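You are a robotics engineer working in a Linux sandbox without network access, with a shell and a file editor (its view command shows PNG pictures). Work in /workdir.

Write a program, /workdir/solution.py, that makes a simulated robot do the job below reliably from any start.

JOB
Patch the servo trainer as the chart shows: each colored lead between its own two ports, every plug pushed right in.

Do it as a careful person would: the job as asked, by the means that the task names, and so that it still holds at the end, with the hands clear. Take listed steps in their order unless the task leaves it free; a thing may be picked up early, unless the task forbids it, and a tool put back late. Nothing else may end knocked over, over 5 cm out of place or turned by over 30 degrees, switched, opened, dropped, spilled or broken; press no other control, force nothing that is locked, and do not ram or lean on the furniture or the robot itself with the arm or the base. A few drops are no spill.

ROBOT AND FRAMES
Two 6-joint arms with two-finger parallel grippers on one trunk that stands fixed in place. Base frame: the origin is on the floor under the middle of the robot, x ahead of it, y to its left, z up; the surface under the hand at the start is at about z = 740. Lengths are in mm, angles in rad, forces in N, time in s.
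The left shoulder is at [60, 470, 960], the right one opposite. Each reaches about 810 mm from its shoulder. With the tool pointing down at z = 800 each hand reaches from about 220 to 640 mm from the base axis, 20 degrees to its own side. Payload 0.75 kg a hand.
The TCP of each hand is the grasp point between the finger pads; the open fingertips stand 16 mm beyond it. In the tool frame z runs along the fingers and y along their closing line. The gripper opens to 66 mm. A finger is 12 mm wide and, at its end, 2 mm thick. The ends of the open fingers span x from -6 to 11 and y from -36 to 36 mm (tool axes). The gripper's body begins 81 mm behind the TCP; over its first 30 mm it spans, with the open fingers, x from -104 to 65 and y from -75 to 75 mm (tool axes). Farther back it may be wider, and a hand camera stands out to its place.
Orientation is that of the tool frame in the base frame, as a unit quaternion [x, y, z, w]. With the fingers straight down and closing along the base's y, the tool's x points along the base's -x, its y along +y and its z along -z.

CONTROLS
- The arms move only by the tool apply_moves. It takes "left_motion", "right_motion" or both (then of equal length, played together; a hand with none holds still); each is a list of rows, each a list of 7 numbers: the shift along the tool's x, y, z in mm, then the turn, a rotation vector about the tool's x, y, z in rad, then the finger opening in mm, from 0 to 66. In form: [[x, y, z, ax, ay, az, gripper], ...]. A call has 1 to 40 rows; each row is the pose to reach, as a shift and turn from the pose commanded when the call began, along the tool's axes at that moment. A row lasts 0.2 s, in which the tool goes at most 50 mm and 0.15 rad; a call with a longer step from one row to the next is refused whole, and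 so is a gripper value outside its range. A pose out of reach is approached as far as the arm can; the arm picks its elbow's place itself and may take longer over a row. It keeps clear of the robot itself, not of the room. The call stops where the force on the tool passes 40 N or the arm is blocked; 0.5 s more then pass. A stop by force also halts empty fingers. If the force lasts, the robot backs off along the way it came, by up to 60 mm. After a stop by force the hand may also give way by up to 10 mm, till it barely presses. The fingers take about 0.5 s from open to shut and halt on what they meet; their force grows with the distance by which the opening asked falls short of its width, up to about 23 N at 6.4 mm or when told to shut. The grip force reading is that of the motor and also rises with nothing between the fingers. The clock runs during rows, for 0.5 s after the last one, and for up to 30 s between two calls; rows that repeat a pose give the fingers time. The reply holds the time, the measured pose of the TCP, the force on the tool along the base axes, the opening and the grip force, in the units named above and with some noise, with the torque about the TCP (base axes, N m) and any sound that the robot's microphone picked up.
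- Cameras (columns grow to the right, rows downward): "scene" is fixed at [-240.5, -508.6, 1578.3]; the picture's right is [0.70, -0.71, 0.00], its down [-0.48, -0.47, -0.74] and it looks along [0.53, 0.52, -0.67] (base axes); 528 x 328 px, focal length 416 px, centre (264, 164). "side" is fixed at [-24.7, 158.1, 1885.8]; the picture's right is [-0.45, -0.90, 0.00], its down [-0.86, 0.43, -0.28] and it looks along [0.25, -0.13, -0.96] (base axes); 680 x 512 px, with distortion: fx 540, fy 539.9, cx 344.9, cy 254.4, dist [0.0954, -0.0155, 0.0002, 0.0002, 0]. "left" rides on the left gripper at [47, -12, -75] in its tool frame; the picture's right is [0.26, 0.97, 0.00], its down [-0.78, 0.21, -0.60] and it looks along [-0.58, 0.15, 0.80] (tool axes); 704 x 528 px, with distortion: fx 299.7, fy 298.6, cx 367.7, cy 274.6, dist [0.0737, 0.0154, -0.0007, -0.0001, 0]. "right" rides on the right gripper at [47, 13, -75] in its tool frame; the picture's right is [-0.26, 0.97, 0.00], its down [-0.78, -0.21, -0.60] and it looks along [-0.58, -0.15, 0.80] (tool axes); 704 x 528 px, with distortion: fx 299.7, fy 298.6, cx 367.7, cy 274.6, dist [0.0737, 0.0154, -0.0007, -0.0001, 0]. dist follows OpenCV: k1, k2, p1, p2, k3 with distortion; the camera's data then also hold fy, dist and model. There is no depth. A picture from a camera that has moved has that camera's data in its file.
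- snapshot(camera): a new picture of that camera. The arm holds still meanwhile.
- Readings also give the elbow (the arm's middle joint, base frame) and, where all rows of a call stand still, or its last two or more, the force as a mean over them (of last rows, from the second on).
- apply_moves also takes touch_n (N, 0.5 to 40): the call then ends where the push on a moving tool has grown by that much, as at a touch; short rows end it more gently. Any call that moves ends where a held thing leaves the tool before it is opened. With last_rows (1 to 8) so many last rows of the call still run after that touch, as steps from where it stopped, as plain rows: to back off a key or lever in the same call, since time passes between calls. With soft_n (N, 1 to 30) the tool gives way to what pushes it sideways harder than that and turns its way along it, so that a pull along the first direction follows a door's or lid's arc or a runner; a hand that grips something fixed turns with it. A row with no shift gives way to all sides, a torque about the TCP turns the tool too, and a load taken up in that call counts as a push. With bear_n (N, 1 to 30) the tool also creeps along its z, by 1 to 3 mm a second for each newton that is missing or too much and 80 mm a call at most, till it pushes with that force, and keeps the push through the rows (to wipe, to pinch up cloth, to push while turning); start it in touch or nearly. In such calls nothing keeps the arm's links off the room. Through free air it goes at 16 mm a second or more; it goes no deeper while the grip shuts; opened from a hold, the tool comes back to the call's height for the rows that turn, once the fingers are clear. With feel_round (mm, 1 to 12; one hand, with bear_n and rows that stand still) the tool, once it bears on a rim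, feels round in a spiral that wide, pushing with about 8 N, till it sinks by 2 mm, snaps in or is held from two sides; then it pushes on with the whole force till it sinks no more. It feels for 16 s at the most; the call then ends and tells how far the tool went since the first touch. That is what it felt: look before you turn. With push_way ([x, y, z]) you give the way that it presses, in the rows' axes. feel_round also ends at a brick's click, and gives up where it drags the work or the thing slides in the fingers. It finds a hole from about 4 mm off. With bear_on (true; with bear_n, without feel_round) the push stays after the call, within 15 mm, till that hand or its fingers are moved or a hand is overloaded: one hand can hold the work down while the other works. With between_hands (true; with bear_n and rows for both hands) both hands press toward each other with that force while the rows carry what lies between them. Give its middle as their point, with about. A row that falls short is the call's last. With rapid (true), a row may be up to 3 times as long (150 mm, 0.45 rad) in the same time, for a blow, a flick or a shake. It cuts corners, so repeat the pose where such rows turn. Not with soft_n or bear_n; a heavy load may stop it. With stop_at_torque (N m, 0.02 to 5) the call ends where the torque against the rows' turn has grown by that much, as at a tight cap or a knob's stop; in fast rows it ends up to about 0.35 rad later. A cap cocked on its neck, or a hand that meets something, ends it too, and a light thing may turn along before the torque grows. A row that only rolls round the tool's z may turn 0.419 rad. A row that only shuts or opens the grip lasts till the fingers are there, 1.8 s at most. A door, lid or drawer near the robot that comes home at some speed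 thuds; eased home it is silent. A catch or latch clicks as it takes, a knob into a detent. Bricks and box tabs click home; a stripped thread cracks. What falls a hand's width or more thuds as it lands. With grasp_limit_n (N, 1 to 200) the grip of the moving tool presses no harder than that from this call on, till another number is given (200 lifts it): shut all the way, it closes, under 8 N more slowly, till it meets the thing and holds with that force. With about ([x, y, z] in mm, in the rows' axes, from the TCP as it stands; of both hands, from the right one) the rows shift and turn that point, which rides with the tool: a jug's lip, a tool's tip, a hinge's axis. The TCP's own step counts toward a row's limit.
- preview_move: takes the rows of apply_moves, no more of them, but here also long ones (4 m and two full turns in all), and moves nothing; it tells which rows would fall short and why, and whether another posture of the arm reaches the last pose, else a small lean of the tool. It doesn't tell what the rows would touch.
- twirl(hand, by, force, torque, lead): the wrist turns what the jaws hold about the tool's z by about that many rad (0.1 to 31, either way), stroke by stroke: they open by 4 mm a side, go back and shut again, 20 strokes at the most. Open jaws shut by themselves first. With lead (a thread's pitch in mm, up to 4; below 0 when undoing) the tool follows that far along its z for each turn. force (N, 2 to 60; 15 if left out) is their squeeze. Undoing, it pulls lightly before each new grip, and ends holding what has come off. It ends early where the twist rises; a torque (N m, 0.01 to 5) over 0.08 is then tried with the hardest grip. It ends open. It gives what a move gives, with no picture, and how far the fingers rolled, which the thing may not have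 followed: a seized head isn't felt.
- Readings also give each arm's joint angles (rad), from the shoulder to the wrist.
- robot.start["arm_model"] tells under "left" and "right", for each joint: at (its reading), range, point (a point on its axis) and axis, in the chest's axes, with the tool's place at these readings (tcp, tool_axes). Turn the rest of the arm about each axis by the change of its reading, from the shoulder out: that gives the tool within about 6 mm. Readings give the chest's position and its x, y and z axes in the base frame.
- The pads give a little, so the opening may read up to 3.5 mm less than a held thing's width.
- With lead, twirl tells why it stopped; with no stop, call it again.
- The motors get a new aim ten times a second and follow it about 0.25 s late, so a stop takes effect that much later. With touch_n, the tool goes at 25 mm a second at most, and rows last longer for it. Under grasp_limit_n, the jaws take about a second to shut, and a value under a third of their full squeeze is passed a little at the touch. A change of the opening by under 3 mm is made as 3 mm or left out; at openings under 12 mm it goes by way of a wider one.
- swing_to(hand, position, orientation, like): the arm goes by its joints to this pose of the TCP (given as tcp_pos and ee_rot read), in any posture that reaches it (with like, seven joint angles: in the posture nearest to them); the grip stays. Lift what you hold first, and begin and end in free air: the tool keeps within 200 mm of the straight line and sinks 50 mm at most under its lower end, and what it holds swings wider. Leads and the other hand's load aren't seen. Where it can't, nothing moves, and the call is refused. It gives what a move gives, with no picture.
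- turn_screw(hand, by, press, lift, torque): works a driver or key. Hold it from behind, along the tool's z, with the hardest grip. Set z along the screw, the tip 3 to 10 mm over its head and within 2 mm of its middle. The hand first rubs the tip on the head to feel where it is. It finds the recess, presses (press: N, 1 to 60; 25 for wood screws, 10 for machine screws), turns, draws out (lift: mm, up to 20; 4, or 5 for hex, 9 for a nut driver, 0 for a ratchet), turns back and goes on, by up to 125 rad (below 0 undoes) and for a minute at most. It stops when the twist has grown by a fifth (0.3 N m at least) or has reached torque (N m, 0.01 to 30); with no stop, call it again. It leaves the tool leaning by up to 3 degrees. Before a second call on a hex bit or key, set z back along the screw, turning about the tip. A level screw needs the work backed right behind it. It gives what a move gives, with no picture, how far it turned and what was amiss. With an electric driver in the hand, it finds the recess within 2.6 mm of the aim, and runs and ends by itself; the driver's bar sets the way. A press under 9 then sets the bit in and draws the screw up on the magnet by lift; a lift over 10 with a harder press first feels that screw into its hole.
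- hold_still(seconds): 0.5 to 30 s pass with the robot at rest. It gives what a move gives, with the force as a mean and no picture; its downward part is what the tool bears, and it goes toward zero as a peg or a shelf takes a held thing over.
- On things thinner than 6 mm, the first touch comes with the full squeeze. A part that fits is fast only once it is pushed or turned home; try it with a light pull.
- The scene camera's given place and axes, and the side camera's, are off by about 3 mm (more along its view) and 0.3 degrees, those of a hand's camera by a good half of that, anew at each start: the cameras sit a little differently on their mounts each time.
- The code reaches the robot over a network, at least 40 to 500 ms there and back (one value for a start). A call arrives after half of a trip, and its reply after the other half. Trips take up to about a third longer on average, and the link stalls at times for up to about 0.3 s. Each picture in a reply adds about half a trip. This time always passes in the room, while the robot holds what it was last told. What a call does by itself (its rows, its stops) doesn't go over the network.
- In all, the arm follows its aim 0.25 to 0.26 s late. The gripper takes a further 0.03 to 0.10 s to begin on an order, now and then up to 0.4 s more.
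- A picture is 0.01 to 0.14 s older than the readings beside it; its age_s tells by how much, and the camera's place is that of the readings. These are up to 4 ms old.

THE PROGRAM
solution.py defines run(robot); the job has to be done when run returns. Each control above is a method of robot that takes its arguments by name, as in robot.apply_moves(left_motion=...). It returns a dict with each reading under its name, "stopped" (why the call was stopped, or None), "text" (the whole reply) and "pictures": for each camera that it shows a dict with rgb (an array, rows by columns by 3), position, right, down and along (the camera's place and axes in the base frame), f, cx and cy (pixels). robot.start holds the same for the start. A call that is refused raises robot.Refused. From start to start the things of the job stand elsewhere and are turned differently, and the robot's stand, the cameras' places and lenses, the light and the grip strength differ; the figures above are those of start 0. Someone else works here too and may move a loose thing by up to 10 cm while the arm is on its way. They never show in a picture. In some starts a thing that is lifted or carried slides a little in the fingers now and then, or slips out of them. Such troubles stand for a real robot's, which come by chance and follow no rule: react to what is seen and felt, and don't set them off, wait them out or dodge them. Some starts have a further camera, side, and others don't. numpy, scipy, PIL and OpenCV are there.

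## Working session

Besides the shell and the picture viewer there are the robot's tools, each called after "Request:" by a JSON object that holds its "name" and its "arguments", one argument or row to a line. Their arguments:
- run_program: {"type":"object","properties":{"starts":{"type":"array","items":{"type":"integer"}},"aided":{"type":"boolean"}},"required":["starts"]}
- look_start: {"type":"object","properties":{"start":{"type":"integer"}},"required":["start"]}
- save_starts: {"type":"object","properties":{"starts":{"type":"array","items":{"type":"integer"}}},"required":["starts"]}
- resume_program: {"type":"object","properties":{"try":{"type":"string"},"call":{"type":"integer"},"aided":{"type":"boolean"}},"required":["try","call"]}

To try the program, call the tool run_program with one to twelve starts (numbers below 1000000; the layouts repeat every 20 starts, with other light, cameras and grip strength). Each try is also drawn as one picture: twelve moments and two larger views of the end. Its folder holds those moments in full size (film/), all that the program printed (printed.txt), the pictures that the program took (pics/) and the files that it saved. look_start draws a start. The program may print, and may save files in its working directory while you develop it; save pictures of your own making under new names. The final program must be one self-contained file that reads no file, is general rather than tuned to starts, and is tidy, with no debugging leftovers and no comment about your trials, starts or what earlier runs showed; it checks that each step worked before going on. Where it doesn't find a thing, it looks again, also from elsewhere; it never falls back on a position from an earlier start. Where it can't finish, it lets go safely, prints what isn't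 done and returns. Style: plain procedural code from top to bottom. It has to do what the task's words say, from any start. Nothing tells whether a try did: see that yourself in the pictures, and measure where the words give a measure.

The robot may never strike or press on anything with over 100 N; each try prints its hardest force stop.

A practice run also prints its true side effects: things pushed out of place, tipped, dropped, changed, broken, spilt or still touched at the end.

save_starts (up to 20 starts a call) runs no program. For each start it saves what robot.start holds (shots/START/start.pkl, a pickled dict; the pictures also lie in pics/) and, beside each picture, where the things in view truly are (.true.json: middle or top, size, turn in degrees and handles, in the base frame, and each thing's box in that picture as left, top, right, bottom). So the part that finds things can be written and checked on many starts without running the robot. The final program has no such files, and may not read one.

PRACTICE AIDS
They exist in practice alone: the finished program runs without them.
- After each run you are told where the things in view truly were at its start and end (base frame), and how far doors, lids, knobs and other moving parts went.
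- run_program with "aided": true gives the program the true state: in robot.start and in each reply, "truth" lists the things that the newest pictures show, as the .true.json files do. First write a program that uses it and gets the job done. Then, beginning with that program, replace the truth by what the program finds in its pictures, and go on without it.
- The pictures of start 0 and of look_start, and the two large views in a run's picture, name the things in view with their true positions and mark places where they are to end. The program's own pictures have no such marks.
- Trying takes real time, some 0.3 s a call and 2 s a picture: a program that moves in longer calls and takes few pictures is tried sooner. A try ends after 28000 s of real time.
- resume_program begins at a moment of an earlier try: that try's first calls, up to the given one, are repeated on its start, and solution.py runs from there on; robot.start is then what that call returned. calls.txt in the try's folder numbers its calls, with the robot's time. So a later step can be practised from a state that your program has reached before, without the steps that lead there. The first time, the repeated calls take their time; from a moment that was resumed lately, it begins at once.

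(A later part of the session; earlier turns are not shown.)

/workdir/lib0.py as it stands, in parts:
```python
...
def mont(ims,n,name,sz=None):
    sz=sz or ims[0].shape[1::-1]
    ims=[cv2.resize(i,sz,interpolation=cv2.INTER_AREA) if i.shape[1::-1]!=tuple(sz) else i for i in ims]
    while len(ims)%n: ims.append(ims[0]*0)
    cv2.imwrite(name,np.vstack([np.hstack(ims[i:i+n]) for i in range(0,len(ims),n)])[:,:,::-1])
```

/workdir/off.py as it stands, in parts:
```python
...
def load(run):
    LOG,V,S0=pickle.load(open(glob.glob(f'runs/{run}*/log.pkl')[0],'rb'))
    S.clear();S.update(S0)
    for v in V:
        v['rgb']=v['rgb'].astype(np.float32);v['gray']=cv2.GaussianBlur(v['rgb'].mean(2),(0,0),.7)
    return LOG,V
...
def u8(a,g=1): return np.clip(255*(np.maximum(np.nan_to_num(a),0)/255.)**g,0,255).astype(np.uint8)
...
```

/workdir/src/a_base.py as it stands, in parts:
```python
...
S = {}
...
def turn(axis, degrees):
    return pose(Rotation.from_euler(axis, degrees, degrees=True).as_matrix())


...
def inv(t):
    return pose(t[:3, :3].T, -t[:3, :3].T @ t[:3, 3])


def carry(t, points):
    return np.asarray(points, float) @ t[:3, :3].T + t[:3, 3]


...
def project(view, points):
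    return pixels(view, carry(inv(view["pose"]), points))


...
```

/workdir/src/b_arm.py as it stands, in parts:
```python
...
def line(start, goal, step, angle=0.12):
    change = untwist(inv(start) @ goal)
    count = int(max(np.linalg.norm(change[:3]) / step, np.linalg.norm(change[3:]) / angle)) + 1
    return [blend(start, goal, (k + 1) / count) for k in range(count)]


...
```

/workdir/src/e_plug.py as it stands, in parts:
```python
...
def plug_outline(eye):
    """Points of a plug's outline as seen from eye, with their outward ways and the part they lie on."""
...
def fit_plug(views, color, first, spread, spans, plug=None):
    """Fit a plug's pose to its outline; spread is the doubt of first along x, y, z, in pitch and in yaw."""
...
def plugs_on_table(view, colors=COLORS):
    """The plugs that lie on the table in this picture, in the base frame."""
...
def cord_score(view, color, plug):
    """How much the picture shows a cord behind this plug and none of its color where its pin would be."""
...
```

```bash
cd /workdir && cat src/c_trainer.py src/d_hand.py src/e_plug.py src/dev.py src/x1.py off.py lib0.py t7.py
```

```text
# ---------------------------------------------------------------- the trainer

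def trainer_edges():
    """Points on the printed edges, with the way from dark to light and the face's normal."""
    front, top = [-1, 0, 0], [0, 0, 1]
    rows = []
    for y in PORT_Y:
        for angle in np.arange(16) * np.pi / 8:
            out = np.array([0, np.cos(angle), np.sin(angle)])
            rows.append([np.array([0, y, PORT_Z]) + RING_R * out, -out, front])
    for first, last in MODULES:
        high, low = PORT_Y[first] + PANEL_HALF, PORT_Y[last] - PANEL_HALF
        for y in np.linspace(low + 6, high - 6, int((high - low) / 8)):
            rows.append([[0, y, PANEL_Z[1]], [0, 0, 1], front])
            rows.append([[0, y, PANEL_Z[0]], [0, 0, -1], front])
            rows.append([[LABEL_X[0], y, BOX_SIZE[2]], [-1, 0, 0], top])
            rows.append([[LABEL_X[1], y, BOX_SIZE[2]], [1, 0, 0], top])
        for y, way in ((high, 1), (low, -1)):
            if abs(y) < PORT_Y[0]:
                for u in np.linspace(0.1, 0.9, 14):
                    rows.append([[0, y, PANEL_Z[0] + u * np.ptp(PANEL_Z)], [0, way, 0], front])
                    rows.append([[LABEL_X[0] + u * np.ptp(LABEL_X), y, BOX_SIZE[2]], [0, way, 0], top])
    return np.array(rows, float).transpose(1, 0, 2)


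EDGES, EDGE_WAYS, EDGE_FACES = trainer_edges()


def edges_in_view(view, seen):
    """Pixels, normals and visibility of the edges, for the trainer's pose in the camera's frame."""
    points = carry(seen, EDGES)
    rot = seen[:3, :3].T
    uv = pixels(view, points)
    along = pixels(view, points + 0.1 * np.cross(EDGE_FACES, EDGE_WAYS) @ rot) - uv
    across = pixels(view, points + 0.1 * EDGE_WAYS @ rot) - uv
    normals = np.c_[-along[:, 1], along[:, 0]]
    normals *= (np.sign((normals * across).sum(1)) / (np.linalg.norm(normals, axis=1) + 1e-9))[:, None]
    facing = ((EDGE_FACES @ rot) * points).sum(1) < -0.15 * np.linalg.norm(points, axis=1)
    clear = sample(view["clear"], uv, 0.0) > 0.99 if "clear" in view else np.isfinite(sample(view["gray"], uv))
    return uv, normals, facing & clear & (points[:, 2] > 20)


def track_trainer(view, seen, spans, prior=(30.0, 0.2)):
    """Fit the trainer's pose in the camera's frame to the picture's edges."""
    weights = 1.0 / np.repeat(prior, 3)
    first = seen
    for span in spans:
        uv, normals, visible = edges_in_view(view, seen)
        offset, peak, level, ok = edge_search(view["gray"], uv, normals, span)
        ok &= visible & (peak > 0.08 * level) & (peak > 2.5)
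        if ok.sum() < 12:
            return {"seen": seen, "hits": 0, "share": 0.0}
        target, normals, points = (uv + offset[:, None] * normals)[ok], normals[ok], EDGES[ok]
        for _ in range(4):
            at = carry(seen, points)
            here = pixels(view, at)
            miss = ((here - target) * normals).sum(1)
            slope = np.stack([((pixels(view, at + 0.01 * e) - here) * normals).sum(1) * 100 for e in np.eye(3)], 1)
            jac = np.c_[slope, np.cross(at, slope)]
            trust = 1 / (1 + (miss * 6 / span) ** 2) / 0.3
            info = jac.T @ (jac * trust[:, None])
            step = np.linalg.solve(info + np.diag(weights ** 2),
                                   -jac.T @ (miss * trust) - weights ** 2 * untwist(seen @ inv(first)))
            seen = twist(step) @ seen
    hits = int((np.abs(miss) < 0.7).sum())
    return {"seen": seen, "hits": hits, "share": hits / visible.sum(), "info": info}


def trainer_guesses(view, count=4):
    """Likely trainer poses: its dark labels on the white top, matched in a view from above."""
    scale = 3.0
    xs, ys = np.meshgrid(np.arange(-21, 87, scale), np.arange(-348, 349, scale), indexing="ij")
    template = ((xs > 0) & (np.abs(ys) < BOX_SIZE[1])).astype(np.float32)
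    template[(xs <= 0) | (np.abs(ys) >= BOX_SIZE[1])] = 0.5
    for first, last in MODULES:
        template[(xs > LABEL_X[0]) & (xs < LABEL_X[1]) & (ys < PORT_Y[first] + PANEL_HALF)
                 & (ys > PORT_Y[last] - PANEL_HALF)] = 0.0
    template = cv2.GaussianBlur(template, (0, 0), 0.8)
    template -= cv2.GaussianBlur(template, (0, 0), 3.0)
    gx, gy = np.meshgrid(np.arange(300, 850, scale), np.arange(-650, 750, scale), indexing="ij")
    grid = np.stack([gx, gy, np.full_like(gx, TABLE_Z + BOX_SIZE[2])], -1)
    found = []
    for yaw in np.arange(-20, 20.1, 1.0):
        frame = shift(550, 0, 0) @ turn("z", yaw) @ shift(-550, 0, 0)
        flat = np.log(sample(view["gray"], project(view, carry(frame, grid)), 60.0) + 20)
        flat = np.clip(flat - cv2.GaussianBlur(flat, (0, 0), 3.0), -0.3, 0.3)
        match = cv2.matchTemplate(flat, template, cv2.TM_CCORR)
        for _ in range(2):
            i, j = np.unravel_index(match.argmax(), match.shape)
            found.append((match[i, j], frame @ shift(gx[i, j] - xs[0, 0], gy[i, j] - ys[0, 0], TABLE_Z)))
            match[max(i - 5, 0):i + 6, max(j - 10, 0):j + 11] = -np.inf
    guesses = []
    for _, guess in sorted(found, key=lambda item: -item[0]):
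        if all(np.linalg.norm(guess[:3, 3] - known[:3, 3]) > 25 for known in guesses):
            guesses.append(guess)
    return guesses[:count]


def sight_trainer(view, trainer, doubt):
    """Fit the trainer in a hand's picture; the hand may be turned by up to doubt from where it seems."""
    expected = inv(view["pose"]) @ trainer
    if doubt < 0.02:
        return track_trainer(view, expected, (5, 3, 2, 2), (3.0, 0.02))
    _, normals, visible = edges_in_view(view, expected)
    soft = np.log(cv2.GaussianBlur(view["gray"], (0, 0), 2.5) + 15)
    slopes = np.dstack(np.gradient(soft)[::-1])
    steps = np.arange(-doubt, doubt + 1e-6, 0.016)
    turns = np.stack(np.meshgrid(steps, steps, steps[::2]), -1).reshape(-1, 3)
    pivot = inv(S[view["hand"]]["mount"])[:3, 3]
    points = carry(expected, EDGES[visible][::2]) - pivot
    moved = points @ Rotation.from_rotvec(turns).as_matrix().transpose(0, 2, 1) + pivot
    rise = (sample(slopes, pixels(view, moved), 0.0) * normals[visible][::2]).sum(-1)
    score = np.clip(rise, -0.04, 0.04).sum(1)
    fits = []
    for _ in range(10):
        best = turns[score.argmax()]
        score[np.abs(turns - best).max(1) < 0.02] = -np.inf
        seen = pose(pos=pivot) @ twist(np.r_[0, 0, 0, best]) @ pose(pos=-pivot) @ expected
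        fits.append(track_trainer(view, seen, (8, 6, 6, 4, 3, 2, 2), (12.0, 0.05)))
    return max(fits, key=lambda fit: fit["hits"])


def add_sight(view, fit):
    if fit["hits"] < 60 or fit["share"] < 0.55:
        return False
    spread = 3 * np.linalg.inv(fit["info"] + np.eye(6) * 1e-4) + np.diag(np.repeat([0.25, 0.001], 3) ** 2)
    S["sights"].append({"hand": view["hand"], "q": view["q"], "seen": fit["seen"],
                        "weight": np.linalg.cholesky(np.linalg.inv(spread)).T})
    return True


def calibrate():
    """Fit the trainer's place and each arm's joint and tool errors to all sights of the trainer."""
    arm_spread = [0.012, 0.008, 0.008, 0.04, 0.04, 0.04, 3, 3, 3, 0.01, 0.01, 0.04]
    spread = np.r_[1e3, 1e3, 2.0, 1.0, arm_spread, arm_spread]

    def placed(x):
        return pose(about_z(x[3]), [x[0], x[1], TABLE_Z + x[2]])

    def misses(x):
        out = []
        for sight in S["sights"]:
            hand = sight["hand"]
            camera = true_pose(hand, sight["q"], x[4:16] if hand == "left" else x[16:]) @ S[hand]["mount"]
            miss = sight["weight"] @ untwist(inv(camera) @ placed(x) @ inv(sight["seen"]))
            out.append(miss / (1 + miss @ miss / 40) ** 0.35)
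        return np.r_[np.ravel(out), x / spread]

    trainer = S["trainer"]
    x = np.r_[trainer[:3, 3] - [0, 0, TABLE_Z], np.radians(heading(trainer)), S["left"]["errors"], S["right"]["errors"]]
    x = least_squares(misses, x, x_scale=np.minimum(spread, 5), max_nfev=12).x
    S["trainer"], S["left"]["errors"], S["right"]["errors"] = placed(x), x[4:16], x[16:]
    return np.linalg.norm(misses(x)[:-len(x)].reshape(-1, 6), axis=1)


# ---------------------------------------------------------------- the fingers

FINGER_BLADE = [(7, 0, 16), (7, 2, 16), (-3, 0, 16), (-3, 2, 16), (12.7, 14, -12), (12, 2.7, -12), (16, 26, -35),
                (16, 5, -35), (-22, 26, -35), (-21.5, 5, -35), (-31, 7, -58), (-31, 30, -58), (16, 30, -58)]
FINGER_ROOT = [(16, 5, -35), (16, 26, -35), (24, 6, -44), (24, 29, -44), (28, 7, -54), (28, 30, -54), (27, 7, -63),
               (27, 30, -63), (18, 7, -80), (18, 30, -80), (-26, 7, -80), (-26, 30, -80), (-31, 7, -58), (-31, 30, -58)]
FINGER_EDGES = (((-2.7, -0.15, 16), (-21.3, 5.1, -35), (-1, -1, 0)), ((6.9, 1.95, 16), (12.75, 13.75, -12), (1, 1, 0)))


def on_finger(points, side, opening):
    return (np.array(points, float) + [0, opening / 2, 0]) * [1, side, 1]


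def find_fingers(views):
    """Correct the camera's place on the hand by the outline of the fingers in its pictures."""
    arm, view = S[views[0]["hand"]], views[0]
    brightest = np.max([each["gray"] for each in views], axis=0)
    opening = np.mean([each["opening"] for each in views])
    points, ways, outs = [], [], []
    for side in (-1, 1):
        for tip, root, out in FINGER_EDGES:
            tip, root = on_finger([tip, root], side, opening)
            for u in np.linspace(0.1, 0.95, 14):
                points.append(tip + u * (root - tip))
                ways.append(0.01 * (root - tip))
                outs.append(np.array(out) * [0.1, 0.1 * side, 0])
    points = np.array(points)

    def seen(at):
        return pixels(view, carry(inv(arm["nominal mount"]), at))

    along = seen(points + ways) - seen(points)
    normals = np.c_[-along[:, 1], along[:, 0]] / np.linalg.norm(along, axis=1)[:, None]
    normals *= np.sign(((seen(points + outs) - seen(points)) * normals).sum(1))[:, None]
    off = np.zeros(3)
    for span in (22, 12, 6, 3, 2):
        offset, peak, _, ok = edge_search(brightest, seen(points + off), normals, span)
        ok &= peak > 5
        target = seen(points + off) + offset[:, None] * normals
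        off = least_squares(lambda x: np.r_[((seen(points + x) - target) * normals).sum(1)[ok], x * 0.05],
                            off, loss="cauchy", f_scale=span / 5).x
    if ok.sum() >= 30:
        arm["mount"] = pose(pos=-off) @ arm["nominal mount"]
    return off, ok.sum()


def clear_of_fingers(view):
    """1 where the picture is not hidden by the hand's own fingers."""
    clear = np.ones(view["gray"].shape, np.float32)
    steps = np.linspace(0, 1, 8)[:, None]
    for side in (-1, 1):
        for part in (FINGER_BLADE, FINGER_ROOT):
            corners = carry(inv(S[view["hand"]]["mount"]), on_finger(part, side, view["opening"]))
            points = (corners[:, None, None] * steps + corners[None, :, None] * (1 - steps)).reshape(-1, 3)
            outline = cv2.convexHull(pixels(view, points[points[:, 2] > 3]).round().astype(np.int32))
            cv2.fillConvexPoly(clear, outline, 0.0)
    return cv2.erode(clear, np.ones((3, 3), np.uint8))


# ---------------------------------------------------------------- the plugs

HUES = {"red": (3, 19, 0.35), "orange": (-42, 21, 0.3), "yellow": (-82, 16, 0.35),
        "green": (-163, 28, 0.22), "blue": (122, 25, 0.5)}
COLORS = tuple(HUES) + ("black",)
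BODY_R, BODY_HALF, PIN_R, PIN_TIP, TAIL = 7.0, 18.0, 3.1, 48.0, -26.0


def ramp(x, low, high):
    return np.clip((x - low) / (high - low), 0, 1)


def chroma(rgb):
    level = np.log(np.maximum(rgb, 0) + 6)
    return np.stack([level[..., 0] - level[..., 1], level[..., 2] - level[..., 1]], -1)


def color_shares(tint, shade):
    """How much a tint and a brightness, both relative to the ground, look like each lead's color."""
    strength = np.hypot(tint[..., 0], tint[..., 1])
    hue = np.degrees(np.arctan2(tint[..., 1], tint[..., 0]))
    shares = {color: ramp(np.abs(wrap(hue - middle)), width + 4, width - 4) * ramp(strength, 0.6 * least, 1.4 * least)
              for color, (middle, width, least) in HUES.items()}
    shares["black"] = (ramp(shade, 0.7, 0.45) * ramp(tint[..., 1] - tint[..., 0], -0.06, 0.12)
                       * ramp(strength, 0.75, 0.55) * (1 - shares["green"]))
    return shares


def ground_points(view, height):
    """Where the rays of every fourth pixel meet a level plane, in the trainer's frame."""
    rows, columns = view["gray"].shape
    uv = np.stack(np.meshgrid(np.arange(0, columns, 4), np.arange(0, rows, 4)), -1)
    camera = inv(S["trainer"]) @ view["pose"]
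    rays = cam_rays(view, uv) @ camera[:3, :3].T
    reach = (height - camera[2, 3]) / np.minimum(rays[:, 2], -1e-3)
    return uv, (camera[:3, 3] + rays * reach[:, None]).reshape(uv.shape[:2] + (3,))


def add_colors(view):
    """Add a mask for each lead's color to the view, judged against the table in it."""
    if "masks" in view:
        return
    rgb = cv2.GaussianBlur(view["rgb"], (0, 0), 0.6)
    tint = chroma(rgb)
    uv, ground = ground_points(view, 0.0)
    table = (ground[..., 0] > -270) & (ground[..., 0] < -15) & (np.abs(ground[..., 1]) < 520)
    u, v = uv[table & (view["clear"][::4, ::4] > 0)].T
    key = "table " + view["hand"]
    if len(u) > 300:
        lit = view["gray"][v, u] >= np.percentile(view["gray"][v, u], 50)
        S[key] = np.median(tint[v[lit], u[lit]], axis=0), np.median(view["gray"][v[lit], u[lit]])
    view["tint"], view["shade"] = tint - S[key][0], rgb.mean(2) / S[key][1]
    view["masks"] = {color: share.astype(np.float32) for color, share in color_shares(view["tint"], view["shade"]).items()}


def plug_outline(eye):
    """Points of a plug's outline as seen from eye, with their outward ways and the part they lie on."""
    toward = np.arctan2(eye[2], eye[1])
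    away = np.hypot(eye[1], eye[2])
    rows = []

    def radial(angle):
        return np.array([0, np.cos(angle), np.sin(angle)])

    for part, radius, stations in ((0, BODY_R, np.linspace(-16, 16, 12)), (2, PIN_R, np.linspace(22, PIN_TIP - 3, 8))):
        half = np.arccos(min(radius / away, 1.0))
        for side in (-1, 1):
            out = radial(toward + side * half)
            rows += [[[x, 0, 0] + radius * out, out, [1, 0, 0], [part] * 3] for x in stations]
    for end in (-1, 1):
        facing = end * eye[0] > BODY_HALF
        for angle in toward + facing * np.pi + np.linspace(-1.2, 1.2, 13):
            rows.append([[end * BODY_HALF, 0, 0] + BODY_R * radial(angle), [end, 0, 0], radial(angle + np.pi / 2), [1] * 3])
    points, outs, ways, parts = np.array(rows, float).transpose(1, 0, 2)
    parts = parts[:, 0]
    rays = points - eye
    nearest = points - rays * ((points[:, 1:] * rays[:, 1:]).sum(1) / (rays[:, 1:] ** 2).sum(1))[:, None]
    crossing = np.hypot(nearest[:, 1], nearest[:, 2])
    hidden = (parts == 1) & (crossing < 4.8) & ((points[:, 0] < 0) | (eye[0] > BODY_HALF))
    entry = points[:, 0] - rays[:, 0] * BODY_R / away
    hidden |= (parts == 2) & (entry < BODY_HALF + 2)
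    return points[~hidden], outs[~hidden], ways[~hidden], parts[~hidden]


def outline_in_view(view, color, plug, span):
    """Match a plug's outline to the picture: points, their target pixels, normals, and how many were in sight."""
    points, outs, ways, parts = plug_outline((inv(plug) @ view["pose"])[:3, 3])
    uv = project(view, carry(plug, points))
    along = project(view, carry(plug, points + 0.1 * ways)) - uv
    normals = np.c_[-along[:, 1], along[:, 0]] / (np.linalg.norm(along, axis=1)[:, None] + 1e-9)
    normals *= np.sign(((project(view, carry(plug, points + 0.1 * outs)) - uv) * normals).sum(1))[:, None]
    clear = sample(view["clear"], uv, 0.0) > 0.99
    offset, peak, _, ok = edge_search(-view["masks"][color], uv, normals, span)
    ok &= clear & (peak > 0.12) & (parts < 2)
    if span <= 3:
        steps = np.arange(-3.5, 3.6, 0.5)
        start = uv + np.where(ok, offset, 0)[:, None] * normals
        profile = np.nan_to_num(sample(view["rgb"], start[:, None] + steps[None, :, None] * normals[:, None]))
        slope = ndimage.gaussian_filter1d(np.linalg.norm(profile[:, 2:] - profile[:, :-2], axis=2), 1.0, axis=1)
        best = slope[:, 2:-2].argmax(1) + 2
        before, peak, after = (slope[np.arange(len(uv)), best + k] for k in (-1, 0, 1))
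        sharp = (peak >= before) & (peak >= after) & (peak > 3)
        fine = steps[1:-1][best] + 0.25 * (before - after) / np.minimum(before - 2 * peak + after, -1e-6)
        offset = np.where(ok, offset, 0) + np.where(sharp, fine, 0)
        ok |= clear & sharp & (parts == 2) & (peak > 8)
    return points[ok], (uv + offset[:, None] * normals)[ok], normals[ok], parts[ok], int((clear & (parts < 2)).sum())


def fit_plug(views, color, first, spread, spans, plug=None):
    """Fit a plug's pose to its outline; spread is the doubt of first along x, y, z, in pitch and in yaw."""
    plug = first if plug is None else plug
    weights = 1.0 / np.array(spread, float)
    free = [0, 1, 2, 4, 5]
    for span in spans:
        matches = [(view,) + outline_in_view(view, color, plug, span) for view in views]
        parts = np.concatenate([match[4] for match in matches])
        for _ in range(3):
            miss, jac = [], []
            for view, points, target, normals, _, _ in matches:
                here = project(view, carry(plug, points))
                slope = np.stack([((project(view, carry(plug, points + 0.01 * e)) - here) * normals).sum(1) * 100
                                  for e in np.eye(3)], 1)
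                miss.append(((here - target) * normals).sum(1))
                jac.append(np.c_[slope, np.cross(points, slope)][:, free])
            miss, jac = np.concatenate(miss), np.concatenate(jac)
            trust = np.where(parts == 2, 0.4, 1.0) / (1 + (miss * 3 / span) ** 2) / (0.3 * span)
            info = jac.T @ (jac * trust[:, None]) + np.diag(weights ** 2)
            step = np.zeros(6)
            step[free] = np.linalg.solve(info, -jac.T @ (miss * trust) - weights ** 2 * untwist(inv(first) @ plug)[free])
            plug = plug @ twist(step)
    good = (np.abs(miss) < 1.3) & (parts < 2)
    return {"pose": plug, "color": color, "hits": int(good.sum()), "ends": int((good & (parts == 1)).sum()),
            "share": good.sum() / max(sum(match[5] for match in matches), 1), "info": info}


def behind_trainer(view, points):
    """Which points (in the trainer's frame) the trainer hides from the camera, or has right behind them."""
    eye = (inv(S["trainer"]) @ view["pose"])[:3, 3]
    low, high = np.array([0, -BOX_SIZE[1], 0]), np.array(BOX_SIZE)
    rays = points - eye
    rays = np.where(np.abs(rays) < 1e-6, 1e-6, rays)
    a, b = (low - eye) / rays, (high - eye) / rays
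    return np.minimum(a, b).max(-1) < np.maximum(a, b).min(-1)


def plugs_on_table(view, colors=COLORS):
    """The plugs that lie on the table in this picture, in the base frame."""
    add_colors(view)
    scale = 1.5
    eye = (inv(S["trainer"]) @ view["pose"])[:3, 3]
    x, y = np.meshgrid(np.arange(max(-330, eye[0] - 450), min(130, eye[0] + 450), scale),
                       np.arange(eye[1] - 450, eye[1] + 450, scale), indexing="ij")
    grid = np.stack([x, y, np.full_like(x, BODY_R)], -1)
    uv = project(view, carry(S["trainer"], grid))
    usable = (sample(view["clear"], uv, 0.0) > 0.5) & (np.hypot(x - eye[0], y - eye[1]) < 2.2 * eye[2])
    boxed = behind_trainer(view, grid)
    along, across = np.meshgrid(np.arange(-15, 15.1, 3), np.arange(-5, 5.1, 2.5))
    body = np.c_[along.ravel(), across.ravel()]
    flanks = np.array([(a, b) for a in np.arange(-15, 15.1, 5) for b in (-12.0, 12.0)])
    shoulders = np.array([(a, b) for a in (-26.0, 26.0) for b in (-7.0, 7.0)])
    plugs = []
    for color in colors:
        flat = sample(view["masks"][color], uv, 0.0) * (usable & ~boxed if color == "black" else usable)
        thick = cv2.GaussianBlur(flat, (0, 0), 4.0 / scale)
        for _ in range(8):
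            i, j = np.unravel_index(thick.argmax(), thick.shape)
            if thick[i, j] < 0.55:
                break
            thick[np.hypot(x - x[i, j], y - y[i, j]) < 22] = 0
            poses = np.stack(np.meshgrid(np.arange(-10, 11), np.arange(-10, 11), np.arange(0, 180, 7.5)), -1).reshape(-1, 3)
            cos, sin = np.cos(np.radians(poses[:, 2:])), np.sin(np.radians(poses[:, 2:]))

            def filled(marks):
                return sample(flat, np.stack([j + poses[:, 1:2] + (sin * marks[:, 0] + cos * marks[:, 1]) / scale,
                                              i + poses[:, :1] + (cos * marks[:, 0] - sin * marks[:, 1]) / scale], -1), 0.0).mean(1)

            score = filled(body) - 0.6 * filled(flanks) - 0.3 * filled(shoulders)
            di, dj, yaw = poses[score.argmax()]
            if score.max() < 0.35:
                continue
            guess = S["trainer"] @ shift(x[i, j] + di * scale, y[i, j] + dj * scale, BODY_R) @ turn("z", yaw)
            plug = settle_plug(view, color, guess)
            if plug and all(np.linalg.norm(plug["pose"][:3, 3] - known["pose"][:3, 3]) > 12 for known in plugs):
                plugs.append(plug)
    return plugs


def cord_score(view, color, plug):
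    """How much the picture shows a cord behind this plug and none of its color where its pin would be."""
    def band(stations, width):
        marks = np.array([[[a, b, 0] for b in np.linspace(-width, width, 9)] for a in stations])
        uv = project(view, carry(plug, marks))
        seen = sample(view["clear"], uv[:, 4], 0.0) > 0.5
        return sample(view["masks"][color], uv, 0.0), seen

    behind, seen_behind = band(np.arange(-26, -46, -2.0), 5)
    ahead, seen_ahead = band(np.arange(26, 46, 2.0), 5)
    score = (behind.max(1) - 0.5) @ seen_behind / 10 - (ahead.max(1) - 0.5) @ seen_ahead / 10
    if color == "black":
        behind, seen_behind = band(np.arange(-56, -76, -2.0), 14)
        ahead, seen_ahead = band(np.arange(56, 76, 2.0), 14)
        score += (behind.max(1) - 0.5) @ seen_behind / 10 - (ahead.max(1) - 0.5) @ seen_ahead / 10
    return score


def settle_plug(view, color, guess):
    """Fit a plug lying on the table and tell which way its pin points."""
    size = view["f"][0] / np.linalg.norm(guess[:3, 3] - view["pose"][:3, 3])
    spread = (10, 10, 1.5, 0.03, 0.3)
    plug = fit_plug([view], color, guess, spread, (max(int(5 * size), 4), max(int(3 * size), 4), 4))["pose"]
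    score = cord_score(view, color, plug)
    if score < 0:
        plug, guess = plug @ turn("z", 180), guess @ turn("z", 180)
    fit = fit_plug([view], color, guess, spread, (4, 3, 2), plug)
    fit.update(sure=abs(score), size=size, view=view)
    return fit if fit["hits"] >= 16 and fit["share"] > 0.55 else None


import pickle,time as _time
np.set_printoptions(suppress=True,linewidth=200,precision=1)
LOG=[]
_f=open('log.txt','w')
def say(*a):
    print(f"[{S.get('calls',0)} {S.get('t',0):.0f}s]",*a,file=_f);_f.flush()
def wrap_robot(robot):
    class W: pass
    w=W();w.Refused=robot.Refused;w.start=robot.start
    def mk(n):
        def f(**k):
            r=getattr(robot,n)(**k);S['calls']=S.get('calls',0)+1;S['t']=r.get('time',S.get('t',0))
            LOG.append((n,k,{a:b for a,b in r.items() if a!='pictures'}))
            if r.get('stopped') or 'short' in r['text']: say('STOP',r['stopped'],[l for l in r['text'].split('\n') if not l.startswith(('left_','right_','chest','time'))])
            return r
        return f
    for n in ('apply_moves','snapshot','swing_to','hold_still','preview_move'): setattr(w,n,mk(n))
    return w
VIEWS=[]
_look=look
def look(hand):
    v=_look(hand);VIEWS.append({**{k:x for k,x in v.items() if k not in('rgb','gray','clear')},'rgb':v['rgb'].astype(np.uint8),'call':S['calls']});return v
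def dump():
    pickle.dump((LOG,VIEWS,{k:v for k,v in S.items() if k!='robot'}),open('log.pkl','wb'))
def go(hand,T,step=35,**k):
    qs=[joints_for(hand,t) for t in line(hand_pose(hand),T,step)]
    follow(hand,qs,**k)
    say(hand,T[:3,3],'err',hand_pose(hand)[:3,3]-T[:3,3],((S[hand]['q']-qs[-1])*1000).round(),S[hand]['way'])
def run(robot):
    S['robot']=wrap_robot(robot)
    for h in HANDS: set_up_arm(h,robot.start)
    take_readings(robot.start)
    try:
        for h in HANDS:
            say(motor_pose(h,S[h]['q'])[:3,3],robot.start[h+'_tcp_pos'],S[h]['q']*1000,robot.start[h+'_joint angles'])
            swing(h,joints_for(h,tool_at([300,SIDE[h]*350,1020],0,20)))
        for h in HANDS:
            s=SIDE[h]
            for p,y,t,r in (([310,150,1000],-15,40,0),([330,120,1000],0,65,0),([380,100,920],-30,40,0),([400,150,860],15,35,0),([330,250,850],-45,20,0),([380,330,880],-60,30,0),([330,100,840],0,5,0),([400,60,860],40,35,0),([330,350,980],0,10,0)):
                go(h,tool_at([p[0],s*p[1],p[2]],s*y,t,s*r));look(h)
        go('right',tool_at([350,-50,900],0,0),grip=20,rest=3);look('right')
        go('left',tool_at([350,130,930],-90,75));look('left')
        go('right',tool_at([350,-50,900],90,0),rest=1);look('left')
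        go('left',tool_at([330,130,850],-90,30));look('left')
        for g in (14,30,45,66):
            go('right',tool_at([300,-150,800],90,0),grip=g,rest=4);look('right')
        go('left',tool_at([330,350,950],0,10))
        for d in ([3,0,0],[6,0,0],[6,2,0],[6,2,2],[6,2,0],[4,2,0],[4,0,0],[4,0,-2],[0,0,0],[0,0,1],[0,1,1],[0,0,0]):
            go('right',tool_at(np.array([380,-100,820])+d,0,25),step=10 if any(d) else 30)
        for k in range(3):
            take_readings(S['robot'].hold_still(seconds=2));say(hand_pose('right')[:3,3])
    finally: dump()
import pickle,time,glob,json,sys
exec(''.join(open(f).read() for f in sorted(glob.glob('src/[a-k]_*.py'))))
from lib0 import mont
np.set_printoptions(suppress=True,linewidth=200,precision=2)
def say(*a):print(*a)
def load(run):
    LOG,V,S0=pickle.load(open(glob.glob(f'runs/{run}*/log.pkl')[0],'rb'))
    S.clear();S.update(S0)
    for v in V:
        v['rgb']=v['rgb'].astype(np.float32);v['gray']=cv2.GaussianBlur(v['rgb'].mean(2),(0,0),.7)
    return LOG,V
def repose(v):
    v['pose']=true_pose(v['hand'],v['q'])@S[v['hand']]['mount'];return v
def u8(a,g=1): return np.clip(255*(np.maximum(np.nan_to_num(a),0)/255.)**g,0,255).astype(np.uint8)
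def save(name,im): cv2.imwrite('v/'+name+'.png',np.ascontiguousarray(im[:,:,::-1]))
def plane(v,T,xr,yr,s,g=1,grid=10):
    X,Y=np.meshgrid(np.arange(*xr,s),np.arange(*yr,s));im=u8(sample(v['rgb'],project(v,carry(T,np.stack([X,Y,X*0],-1))),0.),g).copy()
    if grid:
        for x in range(int(np.ceil(xr[0]/grid))*grid,int(xr[1]),grid):
            c=int(round((x-xr[0])/s));im[::4,c]=(255,0,255) if x else (255,0,0);cv2.putText(im,str(x),(c+1,9),0,.33,(0,0,255),1)
        for y in range(int(np.ceil(yr[0]/grid))*grid,int(yr[1]),grid):
            c=int(round((y-yr[0])/s));im[c,::4]=(255,0,255) if y else (255,0,0);cv2.putText(im,str(y),(0,c-1),0,.33,(0,0,255),1)
    return im
import numpy as np,cv2,pickle,json
def K(p): return np.array([[p['f'],0,p['cx']],[0,p.get('fy',p['f']),p['cy']],[0,0,1.]])
def D(p): return np.array(p.get('dist',[0,0,0,0,0]),float)
def Rm(p): return np.array([p['right'],p['down'],p['along']],float).T
def ray(p,uv):
    n=cv2.undistortPoints(np.array(uv,float).reshape(-1,1,2),K(p),D(p)).reshape(-1,2)
    return (Rm(p)@np.c_[n,np.ones(len(n))].T).T
def onz(p,uv,z):
    r=ray(p,uv);o=np.array(p['position']);return o+r*((z-o[2])/r[:,2])[:,None]
def proj(p,X):
    c=(np.array(X,float).reshape(-1,3)-np.array(p['position']))@Rm(p)
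    return cv2.projectPoints(c,np.zeros(3),np.zeros(3),K(p),D(p))[0].reshape(-1,2)
def ortho(p,z,x0=150,x1=750,y0=-600,y1=600,s=1.0):
    xs=np.arange(x1,x0,-s);ys=np.arange(y1,y0,-s)
    Y,X=np.meshgrid(ys,xs)
    uv=proj(p,np.c_[X.ravel(),Y.ravel(),np.full(X.size,z)]).reshape(*X.shape,2).astype(np.float32)
    return cv2.remap(p['rgb'],uv[...,0],uv[...,1],cv2.INTER_LINEAR)
def mont(ims,n,name,sz=None):
    sz=sz or ims[0].shape[1::-1]
    ims=[cv2.resize(i,sz,interpolation=cv2.INTER_AREA) if i.shape[1::-1]!=tuple(sz) else i for i in ims]
    while len(ims)%n: ims.append(ims[0]*0)
    cv2.imwrite(name,np.vstack([np.hstack(ims[i:i+n]) for i in range(0,len(ims),n)])[:,:,::-1])
exec(open('off.py').read())
s=pickle.load(open('shots/3/start.pkl','rb'))
LOG,V=load('004');S['sights']=[];S['trainer']=pickle.load(open('trainers.pkl','rb'))[3][1];S['trainer'][2,3]=740
for h in HANDS:
    S[h]['nominal mount']=S[h]['mount'];print(find_fingers([v for v in V[:18] if v['hand']==h]))
for k,v in enumerate(V[:22]):
    repose(v);v['clear']=clear_of_fingers(v)
    n=sum(x['hand']==v['hand'] for x in S['sights']);f=sight_trainer(v,S['trainer'],.13 if n==0 else .05 if n<5 else 0)
    ok=add_sight(v,f);m=calibrate();print((f['hits'],round(f['share'],2)),end='')
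print(m,S['trainer'][:3,3],heading(S['trainer']))
A=[]
for k,v in enumerate(V):
    repose(v);v['clear']=clear_of_fingers(v);t0=time.time()
    for p in plugs_on_table(v):p['k']=k;A.append(p)
print(time.time()-t0)
for p in sorted(A,key=lambda p:(p['color'],p['pose'][1,3])):
    print(p['color'],p['k'],carry(p['pose'],[11,0,0]).round(1),round(heading(p['pose']),1),p['hits'],p['ends'],round(p['share'],2),round(p['sure'],2),round(p['size'],1))
pickle.dump((S,V,A),open('c4.pkl','wb'))
```

View /workdir/start0/pics/000_scene.png

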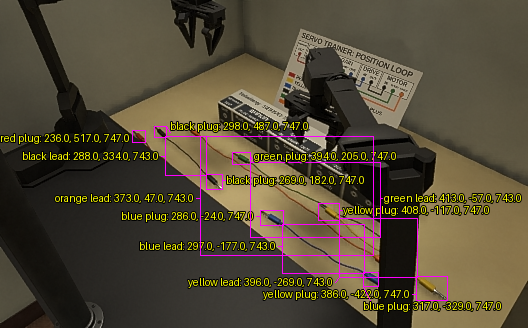

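```bash
cd /workdir && cat > t8.py <<'E'
exec(open('off.py').read())
S0,V,A=pickle.load(open('c4.pkl','rb'));S.update(S0)
print(S['trainer'],len(V))
ims=[]
for k in (0,2,3,4,5,6,8,12,13,15,17,21):
    v=V[k];im=u8(v['rgb']).copy()
    for p in A:
        if p['k']==k:
            a,b=project(v,carry(p['pose'],[[-18,0,0],[48,0,0]])).round().astype(int)
            cv2.line(im,tuple(a),tuple(b),(255,0,255),1);cv2.circle(im,tuple(b),3,(255,0,255))
    cv2.putText(im,str(k),(5,25),0,1,(255,255,0),2);ims.append(im)
mont(ims,3,'v/a.png',(660,495))
E
python t8.py; grep -o '"[a-z ]*plug"[^}]*' shots/3/pics/000_side.true.json | head -20; cat shots/3/pics/000_side.true.json | head -c 1500
```

```text
[[  1.    -0.01   0.   516.98]
 [  0.01   1.     0.   -37.13]
 [  0.     0.     1.   740.7 ]
 [  0.     0.     0.     1.  ]] 26
"red plug", "centre": [262.0, 352.0, 747.0], "size": [14.0, 14.0, 74.0], "yaw": 169.0, "tilt": 90, "foot_top_z": [740.0, 754.0]
"red plug", "centre": [251.0, 46.0, 747.0], "size": [14.0, 14.0, 74.0], "yaw": 7.0, "tilt": 90, "foot_top_z": [740.0, 754.0], "box": [284, 308, 310, 334]
"yellow plug", "centre": [314.0, -118.0, 747.0], "size": [14.0, 14.0, 74.0], "yaw": 169.0, "tilt": 90, "foot_top_z": [740.0, 754.0], "box": [314, 235, 338, 260]
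"yellow plug", "centre": [309.0, -424.0, 747.0], "size": [14.0, 14.0, 74.0], "yaw": 169.0, "tilt": 90, "foot_top_z": [740.0, 754.0], "box": [405, 146, 426, 166]
"blue plug", "centre": [256.0, -105.0, 747.0], "size": [14.0, 14.0, 74.0], "yaw": 170.0, "tilt": 90, "foot_top_z": [740.0, 754.0], "box": [330, 256, 354, 281]
"blue plug", "centre": [249.0, -411.0, 747.0], "size": [14.0, 14.0, 74.0], "yaw": 7.0, "tilt": 90, "foot_top_z": [740.0, 754.0], "box": [421, 163, 443, 187]
"black plug", "centre": [343.0, 404.0, 747.0], "size": [14.0, 14.0, 74.0], "yaw": 5.0, "tilt": 90, "foot_top_z": [740.0, 754.0], "box": [132, 405, 161, 433]
"black plug", "centre": [327.0, 99.0, 747.0], "size": [14.0, 14.0, 74.0], "yaw": 169.0, "tilt": 90, "foot_top_z": [740.0, 754.0], "box": [260, 303, 268, 312]
"green plug", "centre": [492.0, 278.0, 747.0], "size": [14.0, 14.0, 74.0], "yaw": 167.0, "tilt": 90, "foot_top_z": [740.0, 754.0], "box": [127, 313, 155, 339]
"green plug", "centre": [465.0, -247.0, 747.0], "size": [14.0, 14.0, 74.0], "yaw": 168.0, "tilt": 90, "foot_top_z": [740.0, 754.0], "box": [305, 166, 315, 176]
{"time_s": 0.0, "things": [{"name": "red lead", "centre": [257.0, 199.0, 743.0], "corners": [[261.0, 317.0, 747.0], [252.0, 81.0, 747.0], [252.0, 81.0, 747.0], [261.0, 317.0, 747.0]], "top_z": 747.0, "box": [224, 332, 285, 398]}, {"name": "red plug", "centre": [262.0, 352.0, 747.0], "size": [14.0, 14.0, 74.0], "yaw": 169.0, "tilt": 90, "foot_top_z": [740.0, 754.0]}, {"name": "red plug", "centre": [251.0, 46.0, 747.0], "size": [14.0, 14.0, 74.0], "yaw": 7.0, "tilt": 90, "foot_top_z": [740.0, 754.0], "box": [284, 308, 310, 334]}, {"name": "yellow lead", "centre": [311.0, -271.0, 743.0], "corners": [[313.0, -153.0, 747.0], [310.0, -389.0, 747.0], [310.0, -389.0, 747.0], [313.0, -153.0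, 747.0]], "top_z": 747.0, "box": [337, 164, 407, 236]}, {"name": "yellow plug", "centre": [314.0, -118.0, 747.0], "size": [14.0, 14.0, 74.0], "yaw": 169.0, "tilt": 90, "foot_top_z": [740.0, 754.0], "box": [314, 235, 338, 260]}, {"name": "yellow plug", "centre": [309.0, -424.0, 747.0], "size": [14.0, 14.0, 74.0], "yaw": 169.0, "tilt": 90, "foot_top_z": [740.0, 754.0], "box": [405, 146, 426, 166]}, {"name": "blue lead", "centre": [249.0, -258.0, 743.0], "corners": [[250.0, -376.0, 747.0], [250.0, -376.0, 747.0], [255.0, -140.0, 747.0], [255.0, -140.0, 747.0]], "top_z": 747.0, "box": [352, 185, 422, 258]}, {"name": "blue plug", "centre": [256.0, -105.0, 747.0], "size": [14.0, 14.0, 74.0], "yaw": 170.0, "tilt": 90, "foot_top_z": [740.0, 754.0], "box": [330, 256, 354, 281]}, {"name": "blue plug", "centr
```

View /workdir/v/a.png

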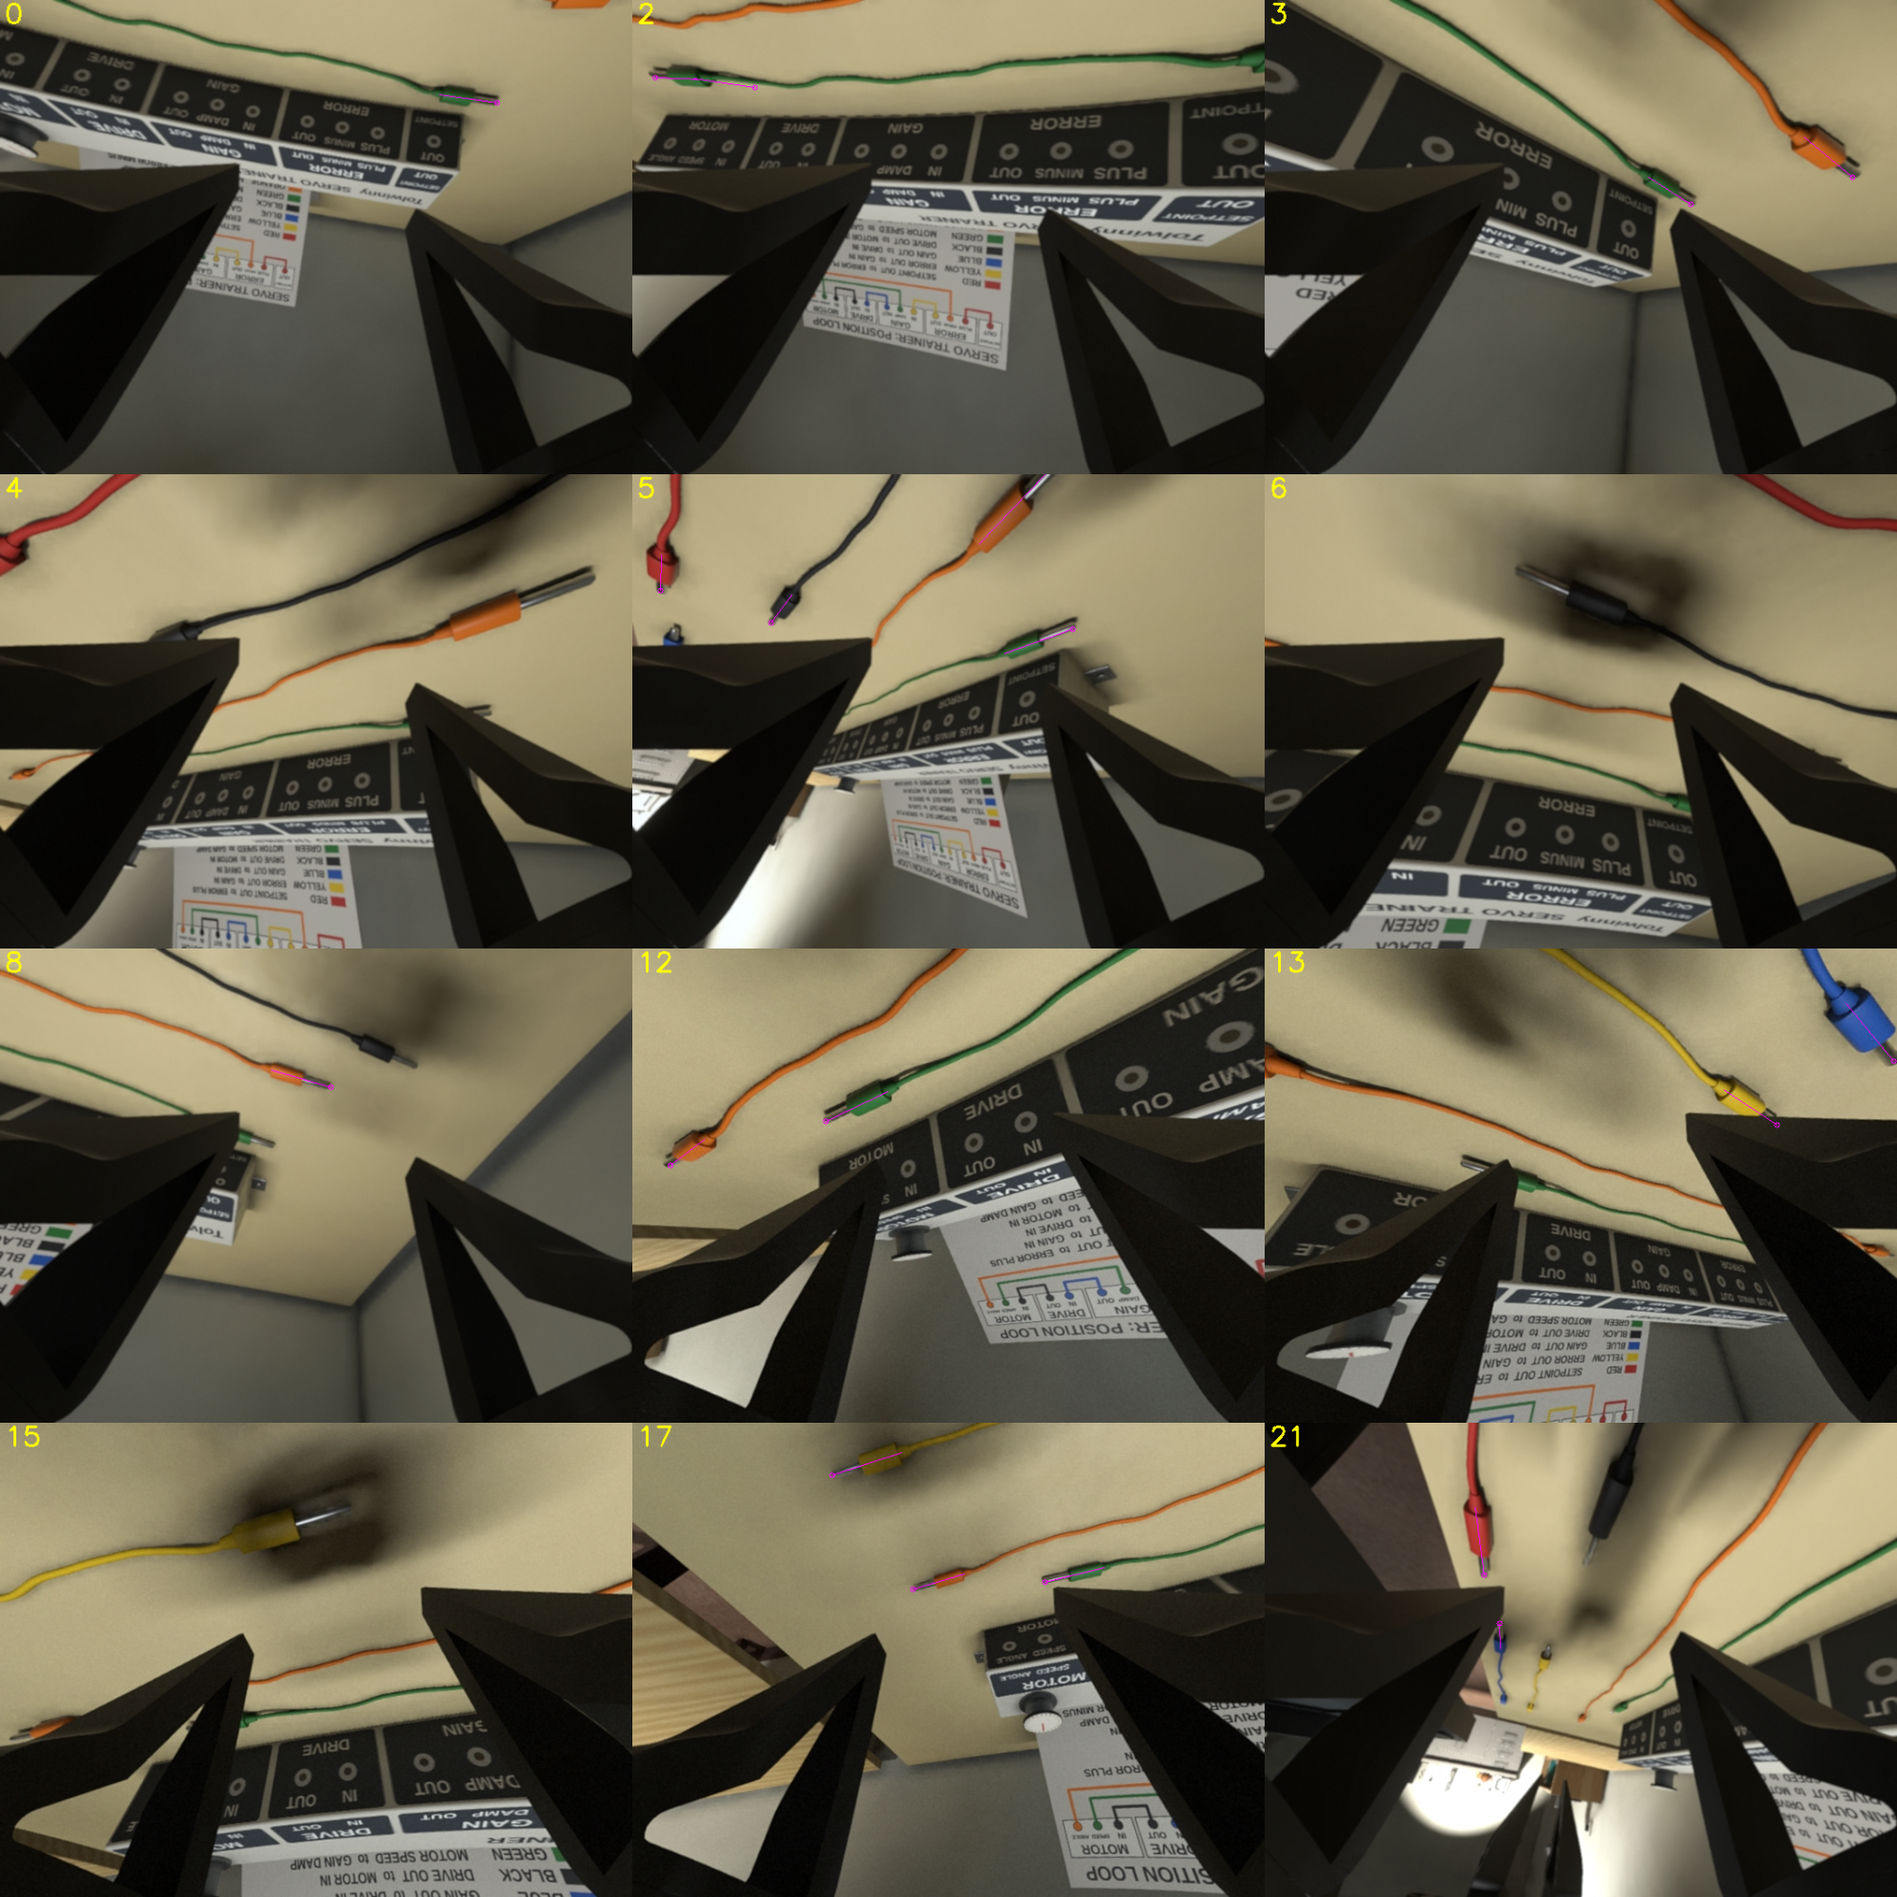

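```bash
cd /workdir && cat > t9.py <<'E'
exec(open('off.py').read())
S0,V,A=pickle.load(open('c4.pkl','rb'));S.update(S0)
_sp=settle_plug;G=[]
def settle_plug(view,color,guess):
    size = view["f"][0] / np.linalg.norm(guess[:3, 3] - view["pose"][:3, 3])
    spread = (10, 10, 1.5, 0.03, 0.3)
    plug = fit_plug([view], color, guess, spread, (max(int(5 * size), 4), max(int(3 * size), 4), 4))["pose"]
    score = cord_score(view, color, plug)
    if score < 0:
        plug, guess = plug @ turn("z", 180), guess @ turn("z", 180)
    fit = fit_plug([view], color, guess, spread, (4, 3, 2), plug)
    G.append((guess,fit));print(color,guess[:3,3],fit['pose'][:3,3],fit['hits'],fit['share'],score)
    return None
ims=[]
for k,c,(u,w) in ((4,'orange',(540,150)),(6,'black',(370,135)),(15,'yellow',(300,120)),(8,'black',(420,110)),(21,'black',(380,85))):
    v=V[k];G.clear();print(k);plugs_on_table(v,[c])
    Z=3;x0,y0=u-110,max(w-70,0)
    im=cv2.resize(u8(v['rgb'],.7)[y0:y0+140,x0:x0+220],None,fx=Z,fy=Z,interpolation=cv2.INTER_CUBIC)
    m=cv2.resize(np.dstack([u8(v['masks'][c]*255)]*3)[y0:y0+140,x0:x0+220],None,fx=Z,fy=Z)
    for g,f in G:
        P=f['pose'];pts=plug_outline((inv(P)@v['pose'])[:3,3])[0]
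        for a in (project(v,carry(P,pts))-[x0,y0]+.5)*Z:
            for t in (im,m):cv2.circle(t,tuple(a.astype(int)),1,(255,0,255),-1)
    ims+=[im,m]
mont(ims,2,'v/a.png',(660,420))
E
python t9.py
```

```text
4
orange [393.04 317.02 747.7 ] [391.67 315.66 747.86] 23 0.5348837209302325 1.0
orange [393.08 312.52 747.7 ] [392.31 315.68 748.01] 19 0.4418604651162791 1.0
6
black [325.46 110.99 747.7 ] [325.67 108.44 747.59] 15 0.3488372093023256 -0.8296975
black [325.47 109.49 747.7 ] [325.66 108.44 747.59] 15 0.3488372093023256 -0.7452235
15
yellow [ 313.59 -127.11  747.7 ] [ 313.66 -127.05  747.08] 17 0.4722222222222222 1.0
yellow [ 313.59 -127.11  747.7 ] [ 313.66 -127.05  747.08] 17 0.4722222222222222 1.0
8
black [278.64 594.38 747.7 ] [272.74 596.41 747.73] 13 0.43333333333333335 1.0
black [328.14 594.72 747.7 ] [325.05 596.94 747.84] 13 0.3611111111111111 -0.15
black [344.64 594.83 747.7 ] [341.63 597.1  747.88] 14 0.32558139534883723 0.0
black [358.14 594.92 747.7 ] [358.12 597.23 747.97] 14 0.32558139534883723 0.0
black [386.64 595.12 747.7 ] [384.55 597.67 747.84] 14 0.32558139534883723 0.15
black [389.64 595.14 747.7 ] [390.58 597.65 747.95] 14 0.32558139534883723 0.3
black [437.63 596.97 747.7 ] [434.11 598.26 747.85] 15 0.42857142857142855 1.0
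black [449.55 607.55 747.7 ] [450.07 610.59 747.79] 6 0.2727272727272727 -1.7064679
21
black [256.33 -89.19 747.7 ] [249.88 -89.56 747.79] 12 0.5714285714285714 0.61598814
black [324.01 103.28 747.7 ] [325.02 100.65 746.46] 14 0.32558139534883723 -0.9036286
black [324.01 103.28 747.7 ] [325.02 100.65 746.46] 14 0.32558139534883723 -0.9036286
black [323.88 122.78 747.7 ] [321.96 127.56 747.86] 12 0.41379310344827586 0.27467906
black [310.39 -97.82 747.7 ] [306.38 -86.33 747.17] 8 0.2222222222222222 0.08565459
```

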